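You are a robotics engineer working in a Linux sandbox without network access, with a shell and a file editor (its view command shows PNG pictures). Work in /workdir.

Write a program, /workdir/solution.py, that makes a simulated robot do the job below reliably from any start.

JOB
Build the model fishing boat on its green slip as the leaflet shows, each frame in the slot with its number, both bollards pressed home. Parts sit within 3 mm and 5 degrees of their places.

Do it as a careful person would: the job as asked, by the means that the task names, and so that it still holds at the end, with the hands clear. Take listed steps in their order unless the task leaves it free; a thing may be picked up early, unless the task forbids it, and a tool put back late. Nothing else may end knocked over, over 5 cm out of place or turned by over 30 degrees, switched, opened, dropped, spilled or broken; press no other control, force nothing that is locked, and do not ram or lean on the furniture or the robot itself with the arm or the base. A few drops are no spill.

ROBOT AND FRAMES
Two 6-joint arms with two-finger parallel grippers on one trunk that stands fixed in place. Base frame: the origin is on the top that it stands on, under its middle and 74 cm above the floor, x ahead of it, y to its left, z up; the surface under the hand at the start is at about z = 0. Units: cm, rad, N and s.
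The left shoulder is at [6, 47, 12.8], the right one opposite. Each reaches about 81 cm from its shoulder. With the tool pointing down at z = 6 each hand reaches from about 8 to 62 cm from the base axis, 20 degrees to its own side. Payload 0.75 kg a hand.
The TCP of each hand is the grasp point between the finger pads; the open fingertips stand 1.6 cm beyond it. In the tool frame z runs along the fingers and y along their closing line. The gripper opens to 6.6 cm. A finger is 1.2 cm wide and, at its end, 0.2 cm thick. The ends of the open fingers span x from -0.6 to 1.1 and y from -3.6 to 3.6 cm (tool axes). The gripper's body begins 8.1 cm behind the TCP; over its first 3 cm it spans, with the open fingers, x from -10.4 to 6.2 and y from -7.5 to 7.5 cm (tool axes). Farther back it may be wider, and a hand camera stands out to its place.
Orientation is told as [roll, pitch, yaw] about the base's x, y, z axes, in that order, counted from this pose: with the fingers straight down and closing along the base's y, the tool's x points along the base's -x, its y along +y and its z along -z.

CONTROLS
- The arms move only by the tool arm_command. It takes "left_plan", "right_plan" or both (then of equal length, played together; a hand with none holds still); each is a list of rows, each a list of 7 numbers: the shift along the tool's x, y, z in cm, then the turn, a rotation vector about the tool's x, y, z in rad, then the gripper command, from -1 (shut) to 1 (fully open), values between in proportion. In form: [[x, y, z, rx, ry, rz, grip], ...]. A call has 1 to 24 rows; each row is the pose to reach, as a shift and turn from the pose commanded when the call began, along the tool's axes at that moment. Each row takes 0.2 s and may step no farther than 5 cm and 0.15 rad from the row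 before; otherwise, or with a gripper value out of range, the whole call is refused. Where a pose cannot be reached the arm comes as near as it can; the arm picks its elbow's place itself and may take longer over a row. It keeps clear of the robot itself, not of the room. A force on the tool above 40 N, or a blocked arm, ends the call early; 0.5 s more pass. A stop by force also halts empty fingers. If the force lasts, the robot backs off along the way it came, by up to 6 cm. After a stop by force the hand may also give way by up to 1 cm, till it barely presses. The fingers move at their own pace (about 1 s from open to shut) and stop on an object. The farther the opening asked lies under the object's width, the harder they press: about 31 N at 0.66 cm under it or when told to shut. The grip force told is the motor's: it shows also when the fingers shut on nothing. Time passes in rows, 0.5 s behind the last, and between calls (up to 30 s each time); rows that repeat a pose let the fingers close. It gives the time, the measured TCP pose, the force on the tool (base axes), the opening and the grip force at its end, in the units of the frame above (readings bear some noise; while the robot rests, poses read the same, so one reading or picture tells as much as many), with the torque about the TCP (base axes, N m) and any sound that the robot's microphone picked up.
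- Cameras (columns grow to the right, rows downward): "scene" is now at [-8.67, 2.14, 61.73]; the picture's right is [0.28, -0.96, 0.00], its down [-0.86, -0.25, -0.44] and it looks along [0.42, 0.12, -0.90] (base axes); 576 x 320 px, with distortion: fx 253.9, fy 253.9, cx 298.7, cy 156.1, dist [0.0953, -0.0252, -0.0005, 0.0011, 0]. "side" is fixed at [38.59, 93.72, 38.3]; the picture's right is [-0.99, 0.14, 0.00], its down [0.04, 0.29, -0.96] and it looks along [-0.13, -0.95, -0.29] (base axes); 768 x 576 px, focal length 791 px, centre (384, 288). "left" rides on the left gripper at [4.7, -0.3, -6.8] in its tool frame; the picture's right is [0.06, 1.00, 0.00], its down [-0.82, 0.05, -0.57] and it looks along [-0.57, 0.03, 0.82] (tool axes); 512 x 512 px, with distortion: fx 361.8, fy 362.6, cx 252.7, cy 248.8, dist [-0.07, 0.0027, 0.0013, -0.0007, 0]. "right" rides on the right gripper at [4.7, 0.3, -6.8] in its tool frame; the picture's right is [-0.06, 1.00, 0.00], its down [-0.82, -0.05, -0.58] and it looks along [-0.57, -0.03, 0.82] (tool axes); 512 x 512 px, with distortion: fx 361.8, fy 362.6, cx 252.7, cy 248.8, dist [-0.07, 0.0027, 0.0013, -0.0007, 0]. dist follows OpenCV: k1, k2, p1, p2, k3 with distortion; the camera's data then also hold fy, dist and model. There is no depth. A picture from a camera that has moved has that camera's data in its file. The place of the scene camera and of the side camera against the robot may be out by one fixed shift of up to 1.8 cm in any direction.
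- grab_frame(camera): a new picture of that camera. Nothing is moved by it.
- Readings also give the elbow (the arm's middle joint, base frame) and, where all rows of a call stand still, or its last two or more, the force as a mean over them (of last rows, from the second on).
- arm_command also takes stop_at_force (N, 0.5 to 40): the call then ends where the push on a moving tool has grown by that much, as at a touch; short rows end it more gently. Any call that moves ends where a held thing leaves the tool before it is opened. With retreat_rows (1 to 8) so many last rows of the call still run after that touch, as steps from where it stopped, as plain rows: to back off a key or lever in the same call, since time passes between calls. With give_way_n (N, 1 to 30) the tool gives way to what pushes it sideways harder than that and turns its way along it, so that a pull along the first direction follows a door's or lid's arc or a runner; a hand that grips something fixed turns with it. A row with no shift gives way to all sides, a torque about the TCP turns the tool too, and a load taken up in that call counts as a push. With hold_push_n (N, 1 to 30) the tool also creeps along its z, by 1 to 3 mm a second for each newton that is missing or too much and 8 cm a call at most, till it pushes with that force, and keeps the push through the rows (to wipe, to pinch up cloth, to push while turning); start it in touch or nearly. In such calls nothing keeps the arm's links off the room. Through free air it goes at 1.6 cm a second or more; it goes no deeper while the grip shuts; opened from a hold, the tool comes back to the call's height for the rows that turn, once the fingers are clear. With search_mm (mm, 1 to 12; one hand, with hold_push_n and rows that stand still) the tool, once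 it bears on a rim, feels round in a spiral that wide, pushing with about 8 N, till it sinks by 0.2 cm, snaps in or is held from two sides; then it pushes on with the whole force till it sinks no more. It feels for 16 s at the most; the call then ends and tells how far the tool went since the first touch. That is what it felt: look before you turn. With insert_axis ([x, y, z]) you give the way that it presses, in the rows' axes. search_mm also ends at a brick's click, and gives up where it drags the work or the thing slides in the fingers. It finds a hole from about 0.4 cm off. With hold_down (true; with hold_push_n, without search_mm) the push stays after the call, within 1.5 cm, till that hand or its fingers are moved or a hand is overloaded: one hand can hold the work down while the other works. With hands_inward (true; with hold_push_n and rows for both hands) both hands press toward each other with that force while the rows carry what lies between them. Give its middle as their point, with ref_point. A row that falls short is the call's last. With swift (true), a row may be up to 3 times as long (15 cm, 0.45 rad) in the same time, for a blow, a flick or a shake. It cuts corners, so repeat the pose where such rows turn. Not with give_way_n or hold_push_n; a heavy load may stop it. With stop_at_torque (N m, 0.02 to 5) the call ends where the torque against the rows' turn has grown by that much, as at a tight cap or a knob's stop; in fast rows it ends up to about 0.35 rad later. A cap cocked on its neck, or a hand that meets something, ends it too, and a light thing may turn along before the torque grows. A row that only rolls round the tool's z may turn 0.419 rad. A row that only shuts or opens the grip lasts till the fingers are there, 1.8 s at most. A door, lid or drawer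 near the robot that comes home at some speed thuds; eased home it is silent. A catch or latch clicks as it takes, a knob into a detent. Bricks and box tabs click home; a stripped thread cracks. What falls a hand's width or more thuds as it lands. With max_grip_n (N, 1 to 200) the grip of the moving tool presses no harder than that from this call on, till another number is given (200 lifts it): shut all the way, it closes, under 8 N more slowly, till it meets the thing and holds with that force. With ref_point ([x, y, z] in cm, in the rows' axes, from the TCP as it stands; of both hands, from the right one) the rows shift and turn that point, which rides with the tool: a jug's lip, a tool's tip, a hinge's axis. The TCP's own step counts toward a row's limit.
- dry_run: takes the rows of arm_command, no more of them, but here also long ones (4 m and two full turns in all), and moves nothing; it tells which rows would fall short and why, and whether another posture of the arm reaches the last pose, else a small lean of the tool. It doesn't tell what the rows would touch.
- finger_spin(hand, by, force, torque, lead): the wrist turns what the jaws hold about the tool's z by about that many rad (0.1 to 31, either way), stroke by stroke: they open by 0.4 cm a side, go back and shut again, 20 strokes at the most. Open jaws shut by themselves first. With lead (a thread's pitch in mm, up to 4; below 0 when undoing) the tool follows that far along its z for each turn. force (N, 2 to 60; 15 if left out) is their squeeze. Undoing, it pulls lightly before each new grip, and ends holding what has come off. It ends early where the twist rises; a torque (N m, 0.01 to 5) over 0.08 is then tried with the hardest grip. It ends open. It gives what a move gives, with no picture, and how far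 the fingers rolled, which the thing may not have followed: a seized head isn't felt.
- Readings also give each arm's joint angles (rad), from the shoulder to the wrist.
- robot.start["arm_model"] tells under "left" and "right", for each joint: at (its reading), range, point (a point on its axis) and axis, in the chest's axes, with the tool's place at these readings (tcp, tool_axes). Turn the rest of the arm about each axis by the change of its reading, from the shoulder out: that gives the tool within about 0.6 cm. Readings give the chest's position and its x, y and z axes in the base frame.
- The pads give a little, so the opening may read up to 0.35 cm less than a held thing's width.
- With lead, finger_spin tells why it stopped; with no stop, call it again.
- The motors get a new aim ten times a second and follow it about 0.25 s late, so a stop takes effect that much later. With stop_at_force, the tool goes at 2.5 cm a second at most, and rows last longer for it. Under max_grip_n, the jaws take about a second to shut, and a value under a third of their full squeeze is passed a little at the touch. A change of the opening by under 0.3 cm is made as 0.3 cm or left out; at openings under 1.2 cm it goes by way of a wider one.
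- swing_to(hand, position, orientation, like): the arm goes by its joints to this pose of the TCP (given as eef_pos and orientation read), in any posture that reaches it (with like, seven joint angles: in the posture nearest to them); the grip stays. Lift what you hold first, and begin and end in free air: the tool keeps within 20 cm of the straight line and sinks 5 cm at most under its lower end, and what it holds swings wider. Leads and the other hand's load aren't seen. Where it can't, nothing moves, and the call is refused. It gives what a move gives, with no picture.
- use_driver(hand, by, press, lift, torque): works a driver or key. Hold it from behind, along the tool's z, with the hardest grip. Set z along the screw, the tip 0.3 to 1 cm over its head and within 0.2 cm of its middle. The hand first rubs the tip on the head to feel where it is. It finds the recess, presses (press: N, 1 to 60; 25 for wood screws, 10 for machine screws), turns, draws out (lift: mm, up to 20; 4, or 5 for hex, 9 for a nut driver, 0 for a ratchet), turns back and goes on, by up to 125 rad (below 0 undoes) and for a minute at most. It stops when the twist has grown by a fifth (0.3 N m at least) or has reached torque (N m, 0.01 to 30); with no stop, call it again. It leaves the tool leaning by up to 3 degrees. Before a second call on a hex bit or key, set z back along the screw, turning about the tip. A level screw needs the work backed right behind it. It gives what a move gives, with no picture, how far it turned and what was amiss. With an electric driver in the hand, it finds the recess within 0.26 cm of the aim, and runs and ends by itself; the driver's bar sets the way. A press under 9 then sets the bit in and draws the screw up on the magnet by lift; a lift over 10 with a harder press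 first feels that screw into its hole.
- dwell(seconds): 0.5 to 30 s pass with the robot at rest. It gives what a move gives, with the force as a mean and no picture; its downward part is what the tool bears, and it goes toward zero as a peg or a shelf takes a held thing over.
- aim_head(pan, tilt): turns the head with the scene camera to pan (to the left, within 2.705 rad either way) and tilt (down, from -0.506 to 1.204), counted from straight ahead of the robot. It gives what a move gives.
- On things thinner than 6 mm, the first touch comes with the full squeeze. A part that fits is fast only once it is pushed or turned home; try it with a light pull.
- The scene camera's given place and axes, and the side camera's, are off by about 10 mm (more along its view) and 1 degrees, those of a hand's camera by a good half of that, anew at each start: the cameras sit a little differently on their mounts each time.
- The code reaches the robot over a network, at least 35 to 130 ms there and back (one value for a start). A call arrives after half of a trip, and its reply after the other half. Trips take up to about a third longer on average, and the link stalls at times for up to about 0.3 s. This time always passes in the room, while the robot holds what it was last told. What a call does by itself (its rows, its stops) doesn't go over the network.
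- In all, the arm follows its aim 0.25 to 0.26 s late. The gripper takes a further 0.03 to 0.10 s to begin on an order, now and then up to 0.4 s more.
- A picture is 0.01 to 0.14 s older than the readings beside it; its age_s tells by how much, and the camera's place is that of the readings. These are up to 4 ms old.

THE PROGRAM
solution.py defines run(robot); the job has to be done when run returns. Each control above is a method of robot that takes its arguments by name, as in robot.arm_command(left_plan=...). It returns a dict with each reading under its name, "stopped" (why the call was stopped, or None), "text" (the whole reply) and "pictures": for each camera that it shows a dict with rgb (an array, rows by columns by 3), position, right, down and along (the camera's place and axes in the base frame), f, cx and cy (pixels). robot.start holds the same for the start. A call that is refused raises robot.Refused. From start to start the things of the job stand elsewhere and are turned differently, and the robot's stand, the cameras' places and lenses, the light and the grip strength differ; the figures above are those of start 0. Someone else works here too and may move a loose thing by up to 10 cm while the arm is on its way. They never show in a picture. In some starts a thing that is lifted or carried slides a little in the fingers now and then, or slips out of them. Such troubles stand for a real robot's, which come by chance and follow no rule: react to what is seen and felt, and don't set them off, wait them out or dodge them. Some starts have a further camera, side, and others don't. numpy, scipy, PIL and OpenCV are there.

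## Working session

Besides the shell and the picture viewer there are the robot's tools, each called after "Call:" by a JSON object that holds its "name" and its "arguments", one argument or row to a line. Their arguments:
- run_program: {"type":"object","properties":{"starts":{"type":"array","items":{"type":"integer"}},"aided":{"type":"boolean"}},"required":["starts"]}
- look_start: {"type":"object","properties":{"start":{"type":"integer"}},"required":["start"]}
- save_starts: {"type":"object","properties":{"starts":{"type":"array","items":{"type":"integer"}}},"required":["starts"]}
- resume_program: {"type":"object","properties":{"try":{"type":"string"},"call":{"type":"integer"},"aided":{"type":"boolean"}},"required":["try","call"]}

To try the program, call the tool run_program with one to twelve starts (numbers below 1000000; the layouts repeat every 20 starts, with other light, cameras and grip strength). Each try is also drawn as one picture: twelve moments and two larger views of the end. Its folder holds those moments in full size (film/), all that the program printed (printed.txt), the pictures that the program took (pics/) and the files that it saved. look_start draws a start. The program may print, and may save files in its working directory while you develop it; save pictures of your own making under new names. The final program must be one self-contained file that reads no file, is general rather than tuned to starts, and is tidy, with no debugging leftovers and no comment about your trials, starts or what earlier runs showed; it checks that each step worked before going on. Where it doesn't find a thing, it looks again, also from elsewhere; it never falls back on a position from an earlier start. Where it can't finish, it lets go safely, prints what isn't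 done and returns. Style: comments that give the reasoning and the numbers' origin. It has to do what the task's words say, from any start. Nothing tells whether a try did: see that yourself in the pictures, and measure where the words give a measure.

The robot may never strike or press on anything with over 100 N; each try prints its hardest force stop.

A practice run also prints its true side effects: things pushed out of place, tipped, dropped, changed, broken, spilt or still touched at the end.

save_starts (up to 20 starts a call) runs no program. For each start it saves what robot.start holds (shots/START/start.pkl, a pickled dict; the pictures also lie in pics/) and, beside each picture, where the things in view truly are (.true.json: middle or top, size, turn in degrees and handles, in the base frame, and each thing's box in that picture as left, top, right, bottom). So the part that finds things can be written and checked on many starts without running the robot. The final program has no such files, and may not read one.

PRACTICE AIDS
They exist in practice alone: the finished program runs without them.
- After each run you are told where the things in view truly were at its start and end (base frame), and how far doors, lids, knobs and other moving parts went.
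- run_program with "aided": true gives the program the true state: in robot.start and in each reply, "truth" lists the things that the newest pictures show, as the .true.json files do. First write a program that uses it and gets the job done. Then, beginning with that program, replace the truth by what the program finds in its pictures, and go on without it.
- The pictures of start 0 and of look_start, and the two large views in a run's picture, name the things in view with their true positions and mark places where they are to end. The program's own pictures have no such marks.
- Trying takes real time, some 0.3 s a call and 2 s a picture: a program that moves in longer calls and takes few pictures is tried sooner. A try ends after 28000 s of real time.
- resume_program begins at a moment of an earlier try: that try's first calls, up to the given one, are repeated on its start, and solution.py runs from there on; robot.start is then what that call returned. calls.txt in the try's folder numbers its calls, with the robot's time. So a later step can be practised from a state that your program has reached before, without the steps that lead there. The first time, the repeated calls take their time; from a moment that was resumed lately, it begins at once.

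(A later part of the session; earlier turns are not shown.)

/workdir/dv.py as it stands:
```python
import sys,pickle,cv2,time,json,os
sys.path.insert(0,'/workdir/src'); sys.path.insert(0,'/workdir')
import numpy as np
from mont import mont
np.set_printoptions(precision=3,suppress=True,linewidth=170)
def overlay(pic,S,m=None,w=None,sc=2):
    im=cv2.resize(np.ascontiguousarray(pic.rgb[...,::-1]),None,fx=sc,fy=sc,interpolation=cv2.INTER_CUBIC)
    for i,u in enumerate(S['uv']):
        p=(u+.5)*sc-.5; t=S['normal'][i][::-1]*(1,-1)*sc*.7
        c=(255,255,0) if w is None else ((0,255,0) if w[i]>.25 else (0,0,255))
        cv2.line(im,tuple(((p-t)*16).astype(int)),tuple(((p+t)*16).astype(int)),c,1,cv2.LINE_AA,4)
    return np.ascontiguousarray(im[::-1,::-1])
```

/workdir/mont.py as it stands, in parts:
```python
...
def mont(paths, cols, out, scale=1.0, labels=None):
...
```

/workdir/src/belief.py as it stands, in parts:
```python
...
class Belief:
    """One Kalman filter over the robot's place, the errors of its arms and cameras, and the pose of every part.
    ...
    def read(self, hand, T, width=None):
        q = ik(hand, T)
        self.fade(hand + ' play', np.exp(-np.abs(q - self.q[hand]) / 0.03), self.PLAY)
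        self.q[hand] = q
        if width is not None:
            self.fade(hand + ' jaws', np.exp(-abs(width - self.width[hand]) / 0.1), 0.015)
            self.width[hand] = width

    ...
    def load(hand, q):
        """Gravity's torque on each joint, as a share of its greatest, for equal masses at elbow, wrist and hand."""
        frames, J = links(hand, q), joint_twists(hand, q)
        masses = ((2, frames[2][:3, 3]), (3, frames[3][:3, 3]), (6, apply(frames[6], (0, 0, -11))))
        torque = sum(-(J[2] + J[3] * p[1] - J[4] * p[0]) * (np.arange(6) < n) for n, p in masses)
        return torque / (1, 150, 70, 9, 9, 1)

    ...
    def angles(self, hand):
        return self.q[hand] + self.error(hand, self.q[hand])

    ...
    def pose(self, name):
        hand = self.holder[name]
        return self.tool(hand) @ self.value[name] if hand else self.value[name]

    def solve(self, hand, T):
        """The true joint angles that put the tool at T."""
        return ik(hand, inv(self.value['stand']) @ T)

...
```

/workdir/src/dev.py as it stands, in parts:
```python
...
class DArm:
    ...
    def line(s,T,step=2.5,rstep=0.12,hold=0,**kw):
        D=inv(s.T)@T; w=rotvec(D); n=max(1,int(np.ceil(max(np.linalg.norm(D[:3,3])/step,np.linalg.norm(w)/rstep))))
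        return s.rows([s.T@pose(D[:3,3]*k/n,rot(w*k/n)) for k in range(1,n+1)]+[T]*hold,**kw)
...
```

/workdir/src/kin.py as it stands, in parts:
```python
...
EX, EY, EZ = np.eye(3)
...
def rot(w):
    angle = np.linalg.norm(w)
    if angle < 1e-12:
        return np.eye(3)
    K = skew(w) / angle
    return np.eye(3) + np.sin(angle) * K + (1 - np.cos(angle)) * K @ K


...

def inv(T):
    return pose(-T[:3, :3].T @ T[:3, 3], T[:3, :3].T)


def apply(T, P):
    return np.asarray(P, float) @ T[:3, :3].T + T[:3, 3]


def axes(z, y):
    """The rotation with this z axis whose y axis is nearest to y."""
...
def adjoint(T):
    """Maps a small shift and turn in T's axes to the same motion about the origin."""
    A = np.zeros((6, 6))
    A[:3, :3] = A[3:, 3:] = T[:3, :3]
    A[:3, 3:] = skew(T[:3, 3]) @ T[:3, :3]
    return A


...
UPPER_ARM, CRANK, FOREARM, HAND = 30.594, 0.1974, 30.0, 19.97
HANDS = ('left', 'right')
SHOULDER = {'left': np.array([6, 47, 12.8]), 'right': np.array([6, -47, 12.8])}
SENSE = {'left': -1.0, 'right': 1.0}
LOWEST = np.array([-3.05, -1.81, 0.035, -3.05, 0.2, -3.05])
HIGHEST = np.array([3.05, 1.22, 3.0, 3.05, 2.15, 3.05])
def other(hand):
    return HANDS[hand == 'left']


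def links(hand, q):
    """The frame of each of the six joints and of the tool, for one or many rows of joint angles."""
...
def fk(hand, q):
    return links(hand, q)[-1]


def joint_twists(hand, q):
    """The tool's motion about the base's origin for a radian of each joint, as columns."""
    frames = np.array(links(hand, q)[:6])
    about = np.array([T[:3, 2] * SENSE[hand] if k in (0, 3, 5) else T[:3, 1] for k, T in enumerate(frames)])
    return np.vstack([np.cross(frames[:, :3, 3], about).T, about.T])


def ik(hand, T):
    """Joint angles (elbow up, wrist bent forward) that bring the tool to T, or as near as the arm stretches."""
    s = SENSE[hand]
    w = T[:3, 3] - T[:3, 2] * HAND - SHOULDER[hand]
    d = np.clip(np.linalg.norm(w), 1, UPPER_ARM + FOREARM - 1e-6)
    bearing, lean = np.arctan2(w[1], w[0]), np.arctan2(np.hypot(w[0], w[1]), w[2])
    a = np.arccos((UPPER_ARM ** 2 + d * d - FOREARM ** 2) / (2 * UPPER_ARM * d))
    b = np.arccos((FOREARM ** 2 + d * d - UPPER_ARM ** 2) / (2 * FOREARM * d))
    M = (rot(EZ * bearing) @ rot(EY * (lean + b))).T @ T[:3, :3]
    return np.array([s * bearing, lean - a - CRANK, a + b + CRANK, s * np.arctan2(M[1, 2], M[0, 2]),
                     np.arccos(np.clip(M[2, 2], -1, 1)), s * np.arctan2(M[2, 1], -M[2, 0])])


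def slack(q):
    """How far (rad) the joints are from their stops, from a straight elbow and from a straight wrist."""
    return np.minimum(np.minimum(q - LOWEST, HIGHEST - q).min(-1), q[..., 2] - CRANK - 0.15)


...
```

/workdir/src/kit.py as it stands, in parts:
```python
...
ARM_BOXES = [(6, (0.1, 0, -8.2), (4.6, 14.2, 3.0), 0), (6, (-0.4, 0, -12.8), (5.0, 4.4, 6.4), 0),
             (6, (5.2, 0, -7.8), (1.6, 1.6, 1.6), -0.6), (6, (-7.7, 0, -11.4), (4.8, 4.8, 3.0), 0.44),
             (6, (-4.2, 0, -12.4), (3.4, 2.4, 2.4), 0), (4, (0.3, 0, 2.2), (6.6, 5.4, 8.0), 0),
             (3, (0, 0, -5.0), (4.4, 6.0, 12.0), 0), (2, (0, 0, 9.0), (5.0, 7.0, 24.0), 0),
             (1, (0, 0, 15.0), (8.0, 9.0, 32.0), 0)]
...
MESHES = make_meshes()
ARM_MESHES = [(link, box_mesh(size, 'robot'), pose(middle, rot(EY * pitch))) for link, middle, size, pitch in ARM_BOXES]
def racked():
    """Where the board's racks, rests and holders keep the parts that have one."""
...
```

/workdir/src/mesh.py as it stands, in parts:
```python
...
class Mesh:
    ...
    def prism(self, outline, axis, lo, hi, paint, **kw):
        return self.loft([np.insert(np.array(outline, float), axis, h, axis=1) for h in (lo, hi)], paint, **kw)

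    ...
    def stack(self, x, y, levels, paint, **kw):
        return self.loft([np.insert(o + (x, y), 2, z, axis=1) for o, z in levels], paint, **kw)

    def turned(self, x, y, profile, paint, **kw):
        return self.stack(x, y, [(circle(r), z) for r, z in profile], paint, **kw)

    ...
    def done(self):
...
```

```bash
cd /workdir && cat mont.py show.py; ls shots/5 shots/5/pics; python -c "
import pickle
s=pickle.load(open('shots/5/start.pkl','rb'))
print([k for k in s]); print({k:{kk:(vv if kk!='rgb' else vv.shape) for kk,vv in v.items()} for k,v in s['pictures'].items()})
"; cat shots/5/pics/000_scene.true.json | head -50
```

```text
import cv2, numpy as np, sys
def mont(paths, cols, out, scale=1.0, labels=None):
    ims=[cv2.imread(p) if isinstance(p,str) else p for p in paths]
    ims=[cv2.resize(i,None,fx=scale,fy=scale,interpolation=cv2.INTER_CUBIC if scale>1 else cv2.INTER_AREA) for i in ims]
    h=max(i.shape[0] for i in ims); w=max(i.shape[1] for i in ims)
    rows=(len(ims)+cols-1)//cols
    M=np.zeros((rows*h,cols*w,3),np.uint8)
    for k,i in enumerate(ims):
        M[k//cols*h:k//cols*h+i.shape[0],k%cols*w:k%cols*w+i.shape[1]]=i
        if labels: cv2.putText(M,str(labels[k]),(k%cols*w+4,k//cols*h+16),0,0.5,(0,255,255),1)
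    cv2.imwrite(out,M)
import sys,pickle,cv2,numpy as np
from mont import mont
log=pickle.load(open(sys.argv[1],'rb')); idx=eval(sys.argv[2]); cols=int(sys.argv[3]) if len(sys.argv)>3 else 3; sc=float(sys.argv[4]) if len(sys.argv)>4 else 1
idx=[i for i in idx if i<len(log)]
mont([np.ascontiguousarray(log[i]['pic']['rgb'][::-1,::-1,::-1]) for i in idx],cols,'v/a.png',sc,[f"{i} {log[i]['tag']}" for i in idx])
shots/5:
pics
start.pkl

shots/5/pics:
000_left.json
000_left.png
000_left.true.json
000_right.json
000_right.png
000_right.true.json
000_scene.json
000_scene.png
000_scene.true.json
000_side.json
000_side.png
000_side.true.json
['stopped', 'text', 't', 'left_eef_pos', 'left_orientation', 'left_contact_force', 'left_moment', 'left_width', 'left_finger_force', 'left_joint angles', 'left_elbow', 'right_eef_pos', 'right_orientation', 'right_contact_force', 'right_moment', 'right_width', 'right_finger_force', 'right_joint angles', 'right_elbow', 'chest position', 'chest axes', 'head pan, tilt', 'pictures', 'arm_model']
{'scene': {'position': array([-6.39,  0.47, 63.63]), 'right': array([ 0.0487, -0.9988,  0.    ]), 'down': array([-0.7814, -0.0381, -0.6229]), 'along': array([ 0.6222,  0.0303, -0.7823]), 'f': 244.5, 'cx': 298.7, 'cy': 156.1, 'fy': 244.5, 'dist': array([ 0.0953, -0.0252, -0.0005,  0.0011,  0.    ]), 'model': 'radial', 'age_s': 0.047, 'rgb': (320, 576, 3)}, 'right': {'position': array([29.56, -7.91, 29.08]), 'right': array([ 0.0505,  0.9985, -0.0197]), 'down': array([ 0.8257, -0.0307,  0.5633]), 'along': array([ 0.5619, -0.0447, -0.826 ]), 'f': 361.8, 'cx': 252.7, 'cy': 248.8, 'fy': 362.6, 'dist': array([-0.07  ,  0.0027,  0.0013, -0.0007,  0.    ]), 'model': 'radial', 'age_s': 0.037, 'rgb': (512, 512, 3)}, 'left': {'position': array([27.69, 13.73, 29.25]), 'right':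 array([-0.0559,  0.9983,  0.0168]), 'down': array([0.8258, 0.0367, 0.5627]), 'along': array([ 0.5611,  0.0453, -0.8266]), 'f': 361.8, 'cx': 252.7, 'cy': 248.8, 'fy': 362.6, 'dist': array([-0.07  ,  0.0027,  0.0013, -0.0007,  0.    ]), 'model': 'radial', 'age_s': 0.037, 'rgb': (512, 512, 3)}, 'side': {'position': array([ 45.41, 117.78,  61.08]), 'right': array([-0.9885,  0.1514,  0.    ]), 'down': array([ 0.062 ,  0.4048, -0.9123]), 'along': array([-0.1381, -0.9018, -0.4095]), 'f': 791.3, 'cx': 384.0, 'cy': 288.0, 'age_s': 0.097, 'rgb': (576, 768, 3)}}
{"time_s": 0.0, "things": [{"name": "boat keel", "centre": [46.3, -0.1, 5.4], "size": [34.2, 0.5, 9.0], "yaw": -90.0, "tilt": 0, "foot_top_z": [0.9, 9.9], "box": [254, 124, 367, 144]}, {"name": "red dot frame", "centre": [25.7, 33.5, 3.5], "size": [0.5, 8.2, 5.2], "yaw": 0.0, "tilt": 0, "foot_top_z": [0.9, 6.1], "box": [163, 187, 196, 198]}, {"name": "orange dot frame", "centre": [41.3, 33.5, 3.5], "size": [0.5, 9.8, 5.2], "yaw": 0.0, "tilt": 0, "foot_top_z": [0.9, 6.1], "box": [181, 142, 215, 154]}, {"name": "yellow dot frame", "centre": [30.9, 33.5, 3.5], "size": [0.5, 10.8, 5.2], "yaw": 0.0, "tilt": 0, "foot_top_z": [0.9, 6.1], "box": [166, 171, 209, 183]}, {"name": "green dot frame", "centre": [46.5, 33.5, 3.5], "size": [0.5, 10.2, 5.2], "yaw": 0.0, "tilt": 0, "foot_top_z": [0.9, 6.1], "box": [186, 130, 220, 142]}, {"name": "blue dot frame", "centre": [36.1, 33.5, 3.5], "size": [0.5, 8.6, 5.2], "yaw": 0.0, "tilt": 0, "foot_top_z": [0.9, 6.1], "box": [177, 156, 208, 167]}, {"name": "purple dot frame", "centre": [20.5, 33.5, 3.5], "size": [0.5, 5.4, 5.2], "yaw": 0.0, "tilt": 0, "foot_top_z": [0.9, 6.1], "box": [160, 205, 185, 215]}, {"name": "deck stringer", "centre": [35.5, 20.8, 2.2], "size": [20.4, 0.8, 0.8], "yaw": 0.0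, "tilt": 0, "foot_top_z": [1.8, 2.6], "box": [230, 142, 246, 199]}, {"name": "deck stringer", "centre": [35.5, 24.4, 2.2], "size": [20.4, 0.8, 0.8], "yaw": 0.0, "tilt": 0, "foot_top_z": [1.8, 2.6], "box": [217, 142, 235, 198]}, {"name": "boat deck", "centre": [36.7, 0.0, 2.7], "size": [33.6, 11.2, 1.8], "yaw": -90.0, "tilt": 0, "foot_top_z": [1.8, 3.6], "box": [251, 152, 365, 184]}, {"name": "white wheelhouse", "centre": [45.0, -22.7, 3.0], "size": [6.0, 4.8, 4.2], "yaw": -99.0, "tilt": 0, "foot_top_z": [0.9, 5.1], "box": [369, 135, 393, 158]}, {"name": "wheelhouse roof", "centre": [48.4, -39.5, 1.5], "size": [6.6, 5.4, 1.2], "yaw": 132.0, "tilt": 0, "foot_top_z": [0.9, 2.1], "box": [418, 132, 446, 153]}, {"name": "hatch cover", "centre": [34.5, -27.7, 1.8], "size": [4.8, 4.4, 1.2], "yaw": 140.0, "tilt": 9, "foot_top_z": [0.7, 2.9], "box": [394, 167, 415, 186]}, {"name": "boat funnel", "centre": [28.4, -37.5, 3.8], "size": [2.0, 2.0, 5.8], "yaw": -1.0, "tilt": 0, "foot_top_z": [0.9, 6.7], "box": [441, 185, 461, 203]}, {"name": "tall mast", "centre": [25.0, -22.5, 7.2], "size": [0.8, 0.8, 12.5], "yaw": -90.0, "tilt": 0, "foot_top_z": [0.9, 13.4], "box": [391, 182, 408, 207]}, {"name": "short mast", "centre": [25.0, -27.5, 5.4], "size": [0.8, 0.8, 9.0], "yaw": -90.0, "tilt": 0, "foot_top_z": [0.9, 9.9], "box": [411, 191, 425, 207]}]}
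```

View /workdir/start0/pics/000_side.png

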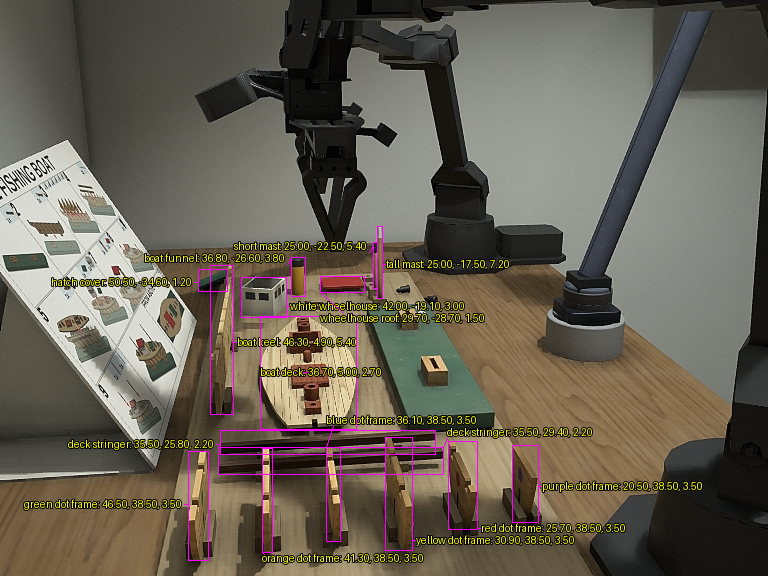

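View /workdir/v/a.png

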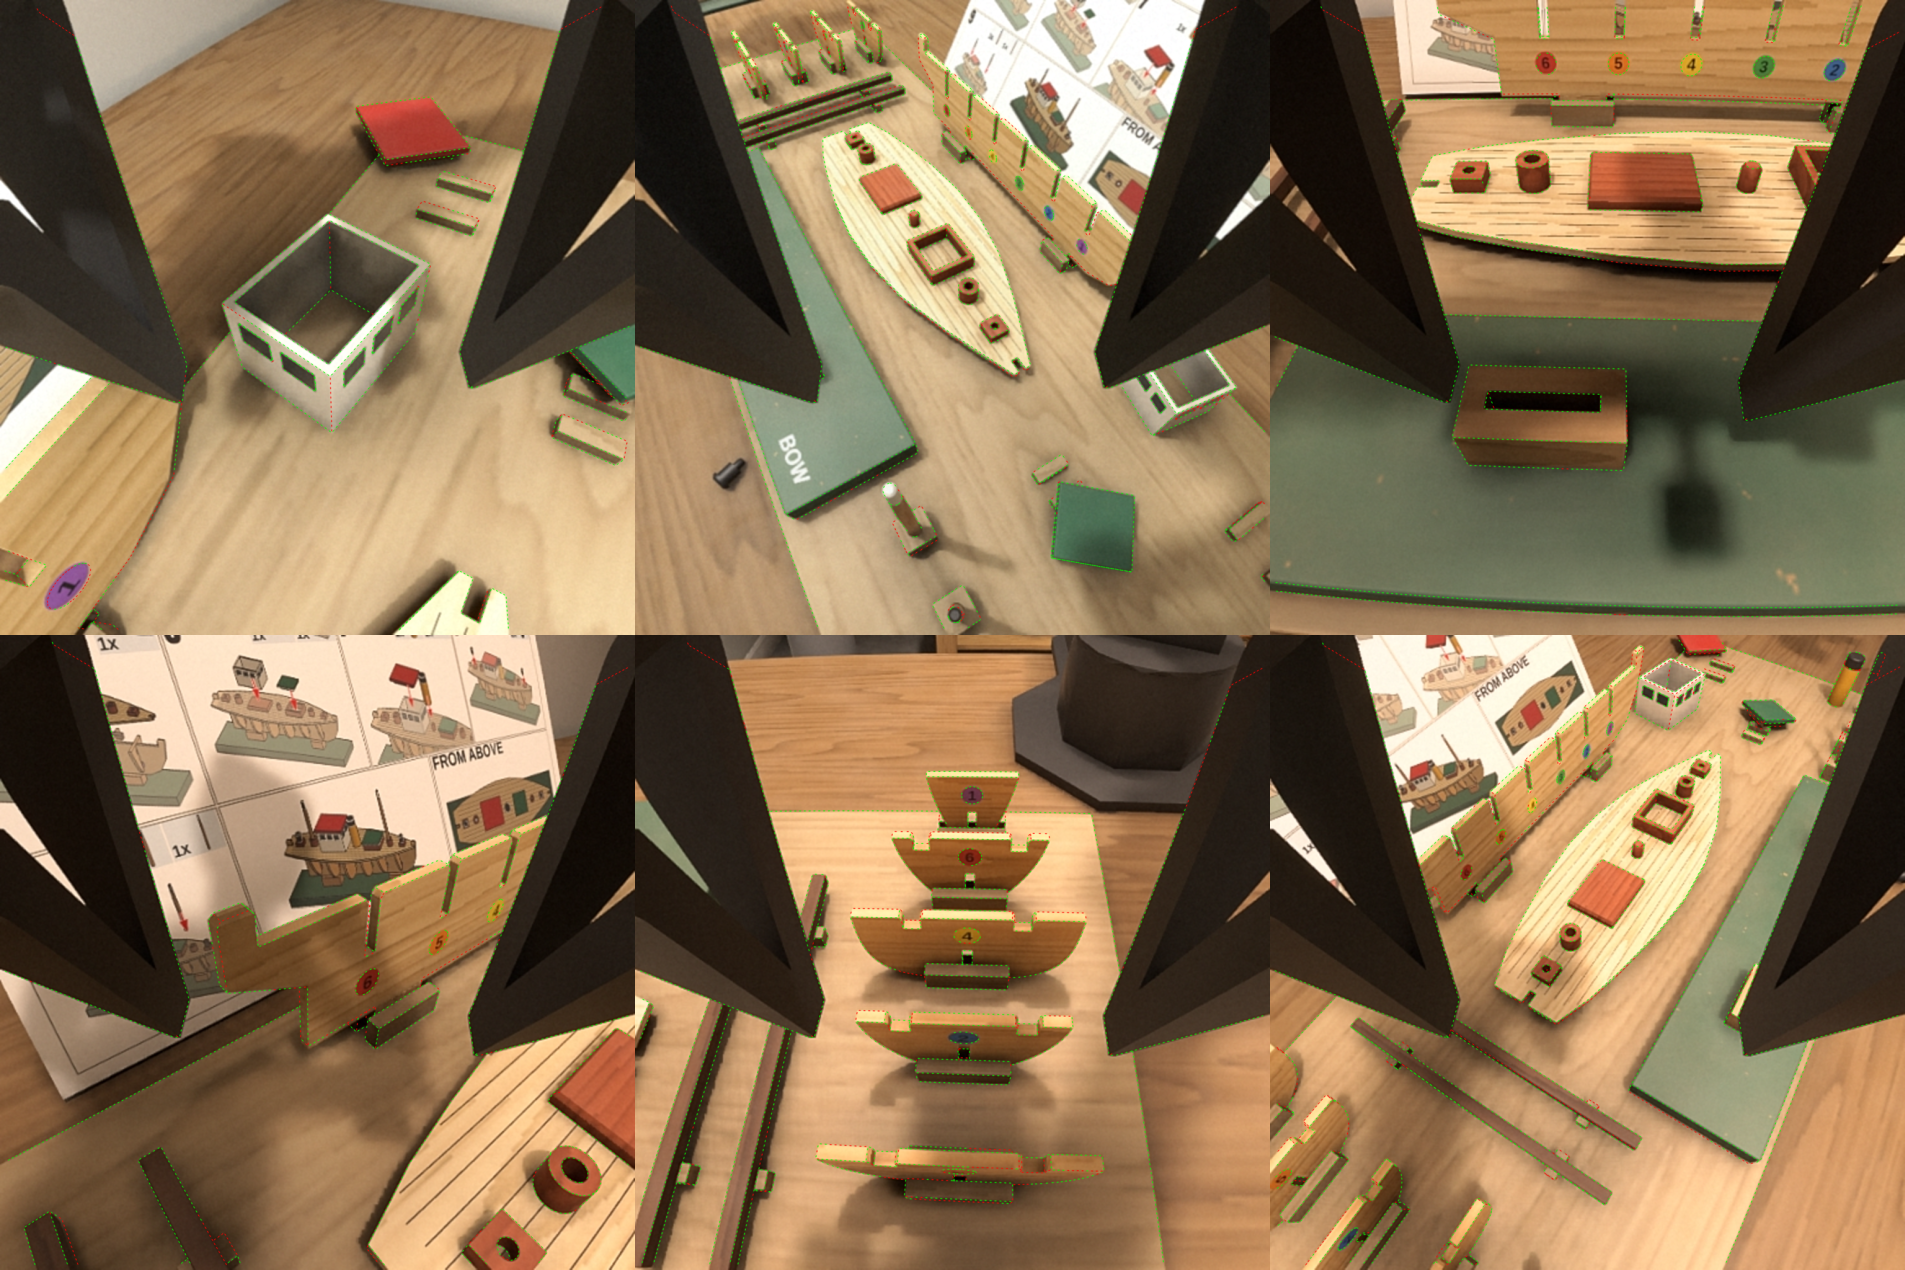

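```bash
cd /workdir && python - <<'E'
s=open('src/kin.py').read()
a=s.index('def ik(hand, T):'); b=s.index('def slack(q):')
s=s[:a]+'''def ik(hand, T):
    """Joint angles (elbow up, wrist bent forward) for one or many tool poses, or as near as the arm stretches."""
    s = SENSE[hand]
    x, y, z = np.moveaxis(T[..., :3, 3] - T[..., :3, 2] * HAND - SHOULDER[hand], -1, 0)
    d = np.sqrt(x * x + y * y + z * z).clip(1, UPPER_ARM + FOREARM - 1e-6)
    bearing, lean = np.arctan2(y, x), np.arctan2(np.hypot(x, y), z)
    a = np.arccos((UPPER_ARM ** 2 + d * d - FOREARM ** 2) / (2 * UPPER_ARM * d))
    b = np.arccos((FOREARM ** 2 + d * d - UPPER_ARM ** 2) / (2 * FOREARM * d))
    forearm = Rot.from_euler('ZY', np.stack([bearing, lean + b], -1).reshape(-1, 2)).as_matrix()
    M = forearm.reshape(d.shape + (3, 3)).swapaxes(-1, -2) @ T[..., :3, :3]
    return np.stack([s * bearing, lean - a - CRANK, a + b + CRANK, s * np.arctan2(M[..., 1, 2], M[..., 0, 2]),
                     np.arccos(M[..., 2, 2].clip(-1, 1)), s * np.arctan2(M[..., 2, 1], -M[..., 2, 0])], -1)


'''+s[b:]
s=s.replace('''def inv(T):
    return pose(-T[:3, :3].T @ T[:3, 3], T[:3, :3].T)


def apply(T, P):
    return np.asarray(P, float) @ T[:3, :3].T + T[:3, 3]
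''','''def inv(T):
    return np.linalg.inv(T)


def apply(T, P):
    """A point or many points, moved by one pose or by each of many."""
    P = np.asarray(P, float)
    return P @ T[..., :3, :3].swapaxes(-1, -2) + (T[..., None, :3, 3] if P.ndim > 1 else T[..., :3, 3])
''')
open('src/kin.py','w').write(s)
E
cat > src/room.py <<'E'
from functools import lru_cache
from scipy.spatial import cKDTree
from belief import *

# ---- Keeping clear ----
# The things in the room are clouds of points, the moving arm and its load are balls.

FINE, COARSE = 0.25, 0.9
TIP = np.array([0.29, 0, 1.6])                       # the middle of the fingertips' ends, in the tool's frame
WIDEST = 6.6
LEVER = np.array([45, 45, 35, 15, 20, 10])           # about how far (cm) a radian of each joint moves the hand

# The leaflet at its nearest, and (in the base frame) the head's post and an arm's foot.
LEAFLET = Mesh().prism([(27.3, 0), (43, 29), (50, 0)], 1, -24, 24, 'unknown').done()
POST = Mesh().turned(0, 0, [(7, 0), (7, 9), (3.5, 13), (3.5, 60)], 'robot').done()
FOOT = Mesh().turned(0, 0, [(10.5, 0), (10.5, 2), (7.5, 2.5), (7.5, 16)], 'robot').done()


@lru_cache(maxsize=None)
def cloud(mesh, spacing):
    """Points about this far apart all over a mesh."""
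    rows = []
    for corners in mesh.V[mesh.F]:
        k = np.linalg.norm(corners - np.roll(corners, 1, 0), axis=1).argmax()
        a, b, c = corners[k - 1], corners[k], corners[k - 2]
        base = np.linalg.norm(b - a)
        for t in np.linspace(0, 1, int(np.linalg.norm(np.cross(b - a, c - a)) / base / spacing) + 2):
            s = np.linspace(0, 1, int(base * (1 - t) / spacing) + 2)[:, None]
            rows.append((a + (b - a) * s) * (1 - t) + c * t)
    P = np.concatenate(rows)
    return P[np.unique(np.round(P / spacing), axis=0, return_index=True)[1]]


def finger_balls():
    """Balls (x, y, z, radius) that fill the finger on the tool's +y side, with the gripper shut."""
    corners = MESHES['finger +'].V.reshape(-1, 4, 3)[::-1]
    balls, z = [], 1.5
    while z > -7:
        back, front, inner, outer = (np.interp(z, corners[:, 0, 2], corners[:, k, axis])
                                     for k, axis in ((0, 0), (1, 0), (0, 1), (2, 1)))
        r = max((outer - inner) / 2, 0.1)
        balls += [(x, (inner + outer) / 2, z, 1.1 * r) for x in np.linspace(back + 0.8 * r, front - 0.8 * r, 4)]
        z -= max(1.4 * r, 0.3)
    return np.array(balls)


def arm_balls():
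    """For each link, balls that fill its boxes, with 0.5 cm to spare because those are known only roughly."""
    balls = {}
    for link, middle, size, pitch in ARM_BOXES[:-1]:
        count = np.round(np.array(size) / min(size)).astype(int)
        cells = (np.indices(count).reshape(3, -1).T + 0.5) / count - 0.5
        centres = apply(pose(middle, rot(EY * pitch)), cells * size)
        balls.setdefault(link, []).append(np.insert(centres, 3, 0.43 * np.linalg.norm(size / count) + 0.5, axis=1))
    return {link: np.concatenate(rows) for link, rows in balls.items()}


FINGER_BALLS, ARM_BALLS = finger_balls(), arm_balls()


def jaw_balls(opening):
    one = FINGER_BALLS + (0, opening / 2, 0, 0)
    return np.vstack([one, one * (1, -1, 1, 1)])


def gap(tree, centres, radii, cap):
    """The least gap, up to cap, between a cloud or the table and each of many sets of balls."""
    d = tree.query(centres, eps=0.05, distance_upper_bound=cap + radii.max())[0]
    return (np.minimum(d, centres[..., 2]) - radii).min(-1).clip(max=cap)


def between(a, b, step=1.0):
    """Joint angles from a to b, so close that the hand moves about one step (cm) from each to the next."""
    return np.linspace(a, b, int(np.linalg.norm((b - a) * LEVER) / step) + 2)


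class Room:
    """What one arm has to keep clear of: the board, the given parts, the robot's stand and perhaps the other arm."""

    def __init__(self, belief, hand, parts, partner=()):
        """parts are pairs of a name and a pose, partner pairs of the other arm's joint angles and its opening."""
        self.hand, self.stand, self.rng = hand, belief.value['stand'], belief.rng
        small = [(MESHES['board'], np.eye(4))] + [(MESHES[name], T) for name, T in parts]
        large = [(LEAFLET, np.eye(4)), (POST, self.stand)]
        large += [(FOOT, self.stand @ pose(SHOULDER[h] * (1, 1, 0))) for h in HANDS]
        for q, opening in partner:
            frames = self.stand @ np.array(links(other(hand), q))
            small += [(MESHES['finger ' + side], frames[6] @ pose((0, y * opening, 0))) for side, y in zip('+-', (0.5, -0.5))]
            large += [(mesh, frames[link] @ T) for link, mesh, T in ARM_MESHES]
        self.fine, self.coarse = (
            cKDTree(np.concatenate([apply(T, cloud(mesh, spacing)) for mesh, T in small]
                                   + [apply(T, cloud(mesh, COARSE)) for mesh, T in large]), 32, False, False, False)
            for spacing in (FINE, COARSE))

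    def clearance(self, q, opening, load=None, cap=0.8):
        """How far (cm, up to cap) the arm is from everything at each row of joint angles.

        load is a held part's name and its pose in the tool's frame."""
        frames = [self.stand @ T for T in links(self.hand, q)]
        centres = [apply(frames[link], balls[:, :3]) for link, balls in ARM_BALLS.items()]
        radii = [balls[:, 3] for balls in ARM_BALLS.values()]
        least = gap(self.coarse, np.concatenate(centres, -2), np.concatenate(radii), cap)
        # A wrist that is bent far brings the hand's body against the forearm, which is 3.5 cm in radius.
        body = apply(inv(frames[3]) @ frames[6], ARM_BALLS[6][:, :3])
        body[..., 2] = body[..., 2].clip(0)
        least = np.minimum(least, (np.linalg.norm(body, axis=-1) - ARM_BALLS[6][:, 3] - 3.5).min(-1))
        balls = jaw_balls(opening)
        if load:
            balls = np.vstack([balls, np.insert(apply(load[1], cloud(MESHES[load[0]], COARSE)), 3, 0.2, axis=1)])
        todo = least > 0
        tree = self.fine if cap < 1 else self.coarse
        least[todo] = np.minimum(least[todo], gap(tree, apply(frames[6][todo], balls[:, :3]), balls[:, 3], cap))
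        return least

    def route(self, a, b, opening, load=None, margin=2.0):
        """Corners of a way from a to b in joint space, or None. Two trees grow from the ends till they meet.

        The moving arm trails and sags by about 1 cm, hence the margin; near a tight end it may be less."""
        ends = np.array([a, b])
        tight = self.clearance(ends, opening, load, margin) - 0.3

        def free(p, q):
            """The points of the straight way from p toward q, up to the first that is too close."""
            way = between(p, q)
            need = (tight + 0.1 * np.linalg.norm((way[:, None] - ends) * LEVER, axis=2)).min(1).clip(max=margin - 0.01)
            bad = np.flatnonzero(self.clearance(way, opening, load, margin) < need)
            return (way[:max(bad[0] - 1, 1)], False) if len(bad) else (way, True)

        if free(a, b)[1]:
            return [a, b]
        trees = [[[a]], [[b]]]
        for attempt in range(150):
            mine, theirs = trees[attempt % 2], trees[1 - attempt % 2]
            # Most obstacles are passed by going up and drawing the arm in, so the trees grow that way at first.
            T = fk(self.hand, ends[attempt % 2] + (ends[1 - attempt % 2] - ends[attempt % 2]) * self.rng.random() ** 4
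                   * (attempt > 3))
            T[2, 3] += self.rng.uniform(4, 9 + attempt / 3)
            goal = ik(self.hand, T) + self.rng.standard_normal(6) * min(attempt / 100, 0.6)
            goal[2] = max(goal[2], CRANK + 0.2)
            goal = goal.clip(LOWEST, HIGHEST)
            for tree in (mine, theirs):
                branch = min(tree, key=lambda way: np.linalg.norm((way[-1] - goal) * LEVER))
                way, through = free(branch[-1], goal)
                goal = way[-1]
                tree.append(branch + [goal])
            if through:
                corners = trees[0][-1] + trees[1][-1][-2::-1]
                k = 0
                while k < len(corners) - 2:
                    if free(corners[k], corners[k + 2])[1]:
                        del corners[k + 1]
                    else:
                        k += 1
                return corners
        return None
E
cat > t5.py <<'E'
import os; os.environ['OMP_NUM_THREADS']='1'; os.environ['OPENBLAS_NUM_THREADS']='1'
from dv import *
from room import *
st=pickle.load(open('shots/5/start.pkl','rb'))
b=Belief(pose([-23,0,0]),st)
print(len(FINGER_BALLS),{k:len(v) for k,v in ARM_BALLS.items()})
for i in range(2):
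    t=time.time(); R=Room(b,'left',racked().items(),[(b.angles('right'),6.6)]); print(time.time()-t,R.fine.n,R.coarse.n)
D=np.diag([-1.,1,-1])
A=b.solve('left',pose([23.3,4,14],rot(EX*-.6)@D@rot(EZ*1.57))); B=b.solve('left',pose([0,33,10],D)); print(A,slack(A),B)
t=time.time(); c=R.clearance(np.linspace(A,B,1000),2.); print(time.time()-t,c.min())
t=time.time(); c=R.clearance(np.linspace(A,B,1000),2.,cap=2); print(time.time()-t,c[::50])
t=time.time(); print(np.array(R.route(A,B,2.)),time.time()-t)
B=b.solve('left',pose([5,-5,7],rot(EX*-.6)@D));A=b.solve('left',pose([0,42,4],D))
t=time.time(); print(np.array(R.route(A,B,2.)),time.time()-t)
E
python t5.py
```

```text
52 {6: 17, 4: 1, 3: 3, 2: 5}
0.6368765830993652 144611 24027
0.018236160278320312 144611 24027
[ 0.667  0.585  1.121  0.522  1.096 -1.065] 0.6353967190429837 [ 0.689 -0.362  2.381 -0.     1.122  0.689]
0.006994724273681641 -0.7907105809875672
0.007203578948974609 [-0.791 -0.791 -0.791 -0.791 -0.791 -0.791 -0.791 -0.791 -0.791 -0.791 -0.791 -0.791 -0.791 -0.791 -0.791 -0.791 -0.791 -0.791 -0.791 -0.791]
None 0.2687225341796875
None 0.31817030906677246
```

```bash
cd /workdir && python - <<'E'
s=open('src/room.py').read()
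s=s.replace('''        body[..., 2] = body[..., 2].clip(0)
''','''        body[..., 2] = 2 * body[..., 2].clip(0)
''')
open('src/room.py','w').write(s)
E
python t5.py
```

```text
52 {6: 17, 4: 1, 3: 3, 2: 5}
0.6599335670471191 144611 24027
0.01808452606201172 144611 24027
[ 0.667  0.585  1.121  0.522  1.096 -1.065] 0.6353967190429837 [ 0.689 -0.362  2.381 -0.     1.122  0.689]
0.02413773536682129 0.8
0.021549463272094727 [1.368 1.388 1.407 1.424 1.439 1.452 1.462 1.47  1.475 1.477 1.476 1.472 1.465 1.455 1.441 1.425 1.406 1.384 1.359 1.331]
[[ 0.667  0.585  1.121  0.522  1.096 -1.065]
 [ 0.315 -0.349  1.012 -0.079  0.569 -0.311]
 [ 0.689 -0.362  2.381 -0.     1.122  0.689]] 0.10175323486328125
[[ 0.286 -0.38   2.633  0.     0.889  0.286]
 [ 0.061 -0.645  2.156 -0.097  0.809  0.046]
 [ 0.604 -0.073  2.15   0.19   0.868  0.478]
 [ 1.075  0.485  1.537  0.471  0.632  0.761]] 0.09795594215393066
```

```bash
cd /workdir && sed -i 's/least = np.minimum(least, (np.linalg.norm(body/least = np.minimum(least, 3 * (np.linalg.norm(body/' src/room.py && cat solution.py hys.py && ls runs/006_start5 runs/005_start5 && head -c 1500 runs/006_start5/calls.txt
```

```text
import sys; sys.path.insert(0,'/workdir/src')
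from dev import *
def run(robot):
    log=[]; L=DArm(robot,'left',log); R=DArm(robot,'right',log); out=[]
    L.go(pose([25,45,25],DOWN)); R.go(pose([25,-45,25],DOWN))
    for A,T0 in ((R,pose([25,-5,16],DOWN)),(R,pose([30,-30,20],rot(EZ*1.5)@DOWN)),(R,pose([26,10,16],rot(EX*0.7)@rot(EZ*1.57)@DOWN)),(L,pose([28,5,16],DOWN))):
        A.go(T0); q0=ik(A.h,T0); seq=[]
        for d in list(np.arange(0,0.03,0.002))+list(np.arange(0.03,-0.03,-0.002))+list(np.arange(-0.03,0.001,0.002))+[0.02,0.02,0.02,-0.02,-0.02,-0.02,0.01,0.01,0.0,0.0]:
            q=q0+d*np.array([0.6,1,1,1.5,1.5,1.5]); A.line(fk(A.h,q))
            seq.append((A.last['t'],q,joints(A.last,A.h),A.meas(),A.last[A.h+'_contact_force'],A.last[A.h+'_moment']))
        out.append((A.h,q0,seq)); A.go(pose([25,-45*SG[A.h],25],DOWN))
    pickle.dump(out,open('log.pkl','wb'))
import sys,pickle,cv2,numpy as np
sys.path.insert(0,'src')
from kin import *
from mont import mont
ims=[]
for f in sys.argv[1:]:
  for h,q0,seq in pickle.load(open(f,'rb')):
    qc=np.array([s[1] for s in seq])-q0; qm=np.array([s[2] for s in seq])-q0; qi=np.array([ik(h,s[3],60.59) for s in seq])-q0
    for j in range(6):
        im=np.full((220,300,3),255,np.uint8); P=lambda a,b:(int(150+a*3000),int(110-b*2300))
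        cv2.line(im,P(-.05,-.05),P(.05,.05),(200,200,200))
        for k in range(len(seq)-1):
            cv2.line(im,P(qc[k,j],qm[k,j]),P(qc[k+1,j],qm[k+1,j]),(255,0,0) if k<60 else (0,180,0)); cv2.circle(im,P(qc[k,j],qi[k,j]),1,(0,0,255))
        ims.append(im)
    print(h,'up',(qc-qm)[55:61].mean(0).round(4),(qc-qm)[12:15].mean(0).round(4),'down',(qc-qm)[35:45].mean(0).round(4),'noise',np.std(qm-qi,axis=0).round(4))
mont(ims,6,'v/a.png')
print(np.array([s[2] for s in seq[:30]]))
runs/005_start5:
calls.txt
film
film.png
pics
printed.txt
solution.py

runs/006_start5:
calls.txt
film
film.png
log.pkl
pics
printed.txt
solution.py
1 3.6 s arm_command
2 7.6 s arm_command
3 12.0 s arm_command
4 12.8 s arm_command
5 13.6 s arm_command
6 14.4 s arm_command
7 15.2 s arm_command
8 16.0 s arm_command
9 16.8 s arm_command
10 17.6 s arm_command
11 18.4 s arm_command
12 19.2 s arm_command
13 20.0 s arm_command
14 20.8 s arm_command
15 21.6 s arm_command
16 22.4 s arm_command
17 23.2 s arm_command
18 24.0 s arm_command
19 24.8 s arm_command
20 25.6 s arm_command
21 26.6 s arm_command
22 27.4 s arm_command
23 28.1 s arm_command
24 28.9 s arm_command
25 29.8 s arm_command
26 30.6 s arm_command
27 31.4 s arm_command
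28 32.2 s arm_command
29 33.0 s arm_command
30 33.8 s arm_command
31 34.6 s arm_command
32 35.4 s arm_command
33 36.2 s arm_command
34 37.0 s arm_command
35 37.8 s arm_command
36 38.6 s arm_command
37 39.4 s arm_command
38 40.2 s arm_command
39 41.0 s arm_command
40 41.8 s arm_command
41 42.7 s arm_command
42 43.5 s arm_command
43 44.3 s arm_command
44 45.1 s arm_command
45 45.9 s arm_command
46 46.7 s arm_command
47 47.5 s arm_command
48 48.3 s arm_command
49 49.1 s arm_command
50 49.9 s arm_command
51 50.6 s arm_command
52 51.5 s arm_command
53 52.4 s arm_command
54 53.1 s arm_command
55 53.9 s arm_command
56 54.7 s arm_command
57 55.5 s arm_command
58 56.3 s arm_command
59 57.1 s arm_command
60 57.9 s arm_command
61 58.7 s arm_command
62 59.5 s arm_command
63 60.3 s arm_command
64 61.1 s arm_command
65 61.9 s arm_command
66 62.7 s arm_command
67 63.5 s arm_command
68 64.5 s arm_command
69 65.3 s arm_c
```

```bash
cd /workdir && cat > t6.py <<'E'
from dv import *
from belief import *
ims=[]
for f in ('runs/006_start5/log.pkl','runs/006_start26/log.pkl'):
  for h,q0,seq in pickle.load(open(f,'rb')):
    qc=np.array([s[1] for s in seq]); qm=np.array([ik(h,s[3]) for s in seq]); lag=(qc-qm)*1e3
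    W=np.array([np.r_[s[4],np.array(s[5])*100] for s in seq])
    tau=np.array([ (adjoint(pose(-s[3][:3,3]))@joint_twists(h,q)).T@w/100 for s,q,w in zip(seq,qm,W)])
    print(h,Belief.load(h,q0).round(2),'up',lag[[12,13,14,57,58,59,60]].mean(0).round(1),'dn',lag[36:46].mean(0).round(1))
    if f.endswith('5/log.pkl') and len(ims)<24:
      for j in range(6):
        im=np.full((220,300,3),255,np.uint8); P=lambda a,b:(int(150+a*3000),int(110-b*2300))
        cv2.line(im,P(-.05,-.05),P(.05,.05),(200,200,200))
        for k in range(len(seq)-1):
            cv2.line(im,P(qc[k,j]-q0[j],qm[k,j]-q0[j]),P(qc[k+1,j]-q0[j],qm[k+1,j]-q0[j]),(255,0,0) if k<60 else (0,180,0))
        ims.append(im)
    print('    tau/lag',[ '%.0f r%.2f b%.1f'%(np.polyfit(lag[:,j]/1e3,tau[:,j],1)[0],np.corrcoef(lag[:,j],tau[:,j])[0,1],np.polyfit(tau[:,j],lag[:,j],1)[1]) for j in range(6)])
mont(ims,6,'v/a.png')
E
python t6.py
```

```text
right [0.   0.72 0.85 0.   0.   0.  ] up [3.6 9.5 0.7 8.2 3.7 0.9] dn [ -6.8 -15.5  -5.7   2.6  -1.8  -6. ]
    tau/lag ['-47 r-0.67 b-1.6', '-97 r-0.91 b-0.3', '-60 r-0.31 b-2.9', '-59 r-0.69 b4.7', '-58 r-0.40 b1.4', '-17 r-0.83 b-2.8']
right [ 0.    0.39  0.85 -0.    0.    0.  ] up [ 7.9 13.6 -4.9 -5.4  9.4 10.3] dn [  0.1   0.5 -18.9 -10.7   4.9  -0.1]
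    tau/lag ['-50 r-0.71 b4.0', '-118 r-0.94 b8.2', '-142 r-0.80 b-10.4', '-56 r-0.77 b-8.0', '-65 r-0.63 b6.7', '-13 r-0.76 b5.1']
right [ 0.    0.81  0.92 -0.26  0.52  0.  ] up [ 3.1  5.5  4.1 13.5 -0.4 -2.1] dn [ -7.3 -21.3  -7.7   9.3  -2.9  -5.8]
    tau/lag ['-19 r-0.20 b-2.4', '-133 r-0.92 b-3.2', '-169 r-0.62 b-2.2', '-16 r-0.54 b9.1', '-109 r-0.68 b-0.2', '-9 r-0.45 b-3.7']
left [0.   0.75 0.86 0.   0.   0.  ] up [ 2.   4.7  7.3  8.1 -4.  -1.2] dn [ -5.8 -17.7  -1.3   2.4  -4.9  -5.3]
    tau/lag ['-43 r-0.62 b-1.6', '-85 r-0.85 b-2.3', '-39 r-0.17 b1.6', '-41 r-0.67 b4.6', '-65 r-0.36 b-3.6', '-14 r-0.74 b-2.0']
right [0.   0.72 0.85 0.   0.   0.  ] up [ 1.5  4.4  4.  12.6  3.7  1.1] dn [ -6.4 -17.7  -8.7   7.4   0.1  -7.8]
    tau/lag ['-48 r-0.64 b-2.3', '-98 r-0.88 b-4.2', '-71 r-0.30 b-1.2', '-35 r-0.57 b9.7', '-44 r-0.22 b1.1', '-12 r-0.77 b-3.2']
right [ 0.    0.39  0.85 -0.    0.    0.  ] up [ 3.6 11.9 -0.5  1.1  7.6  6.2] dn [ -1.   -3.1 -14.2  -5.5   2.5  -2.5]
    tau/lag ['-45 r-0.57 b0.9', '-110 r-0.93 b6.8', '-116 r-0.80 b-6.4', '-52 r-0.75 b-2.0', '6 r0.06 b5.6', '-14 r-0.76 b1.1']
right [ 0.    0.81  0.92 -0.26  0.52  0.  ] up [ 3.   0.3  8.  16.1 -2.9  1.3] dn [ -5.6 -25.4  -4.9  12.4  -4.7  -6.7]
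    tau/lag ['-51 r-0.51 b-1.4', '-130 r-0.92 b-8.4', '-106 r-0.51 b-1.0', '-11 r-0.37 b14.4', '-86 r-0.51 b-1.8', '-11 r-0.67 b-4.5']
left [0.   0.75 0.86 0.   0.   0.  ] up [ 3.8  6.4  8.6  7.5 -1.5  3.2] dn [ -5.8 -18.5  -1.3   1.4  -5.8  -7.9]
    tau/lag ['-34 r-0.49 b-1.1', '-107 r-0.93 b-3.0', '-110 r-0.44 b3.5', '-40 r-0.66 b4.5', '-52 r-0.32 b-4.1', '-15 r-0.83 b-2.2']
```

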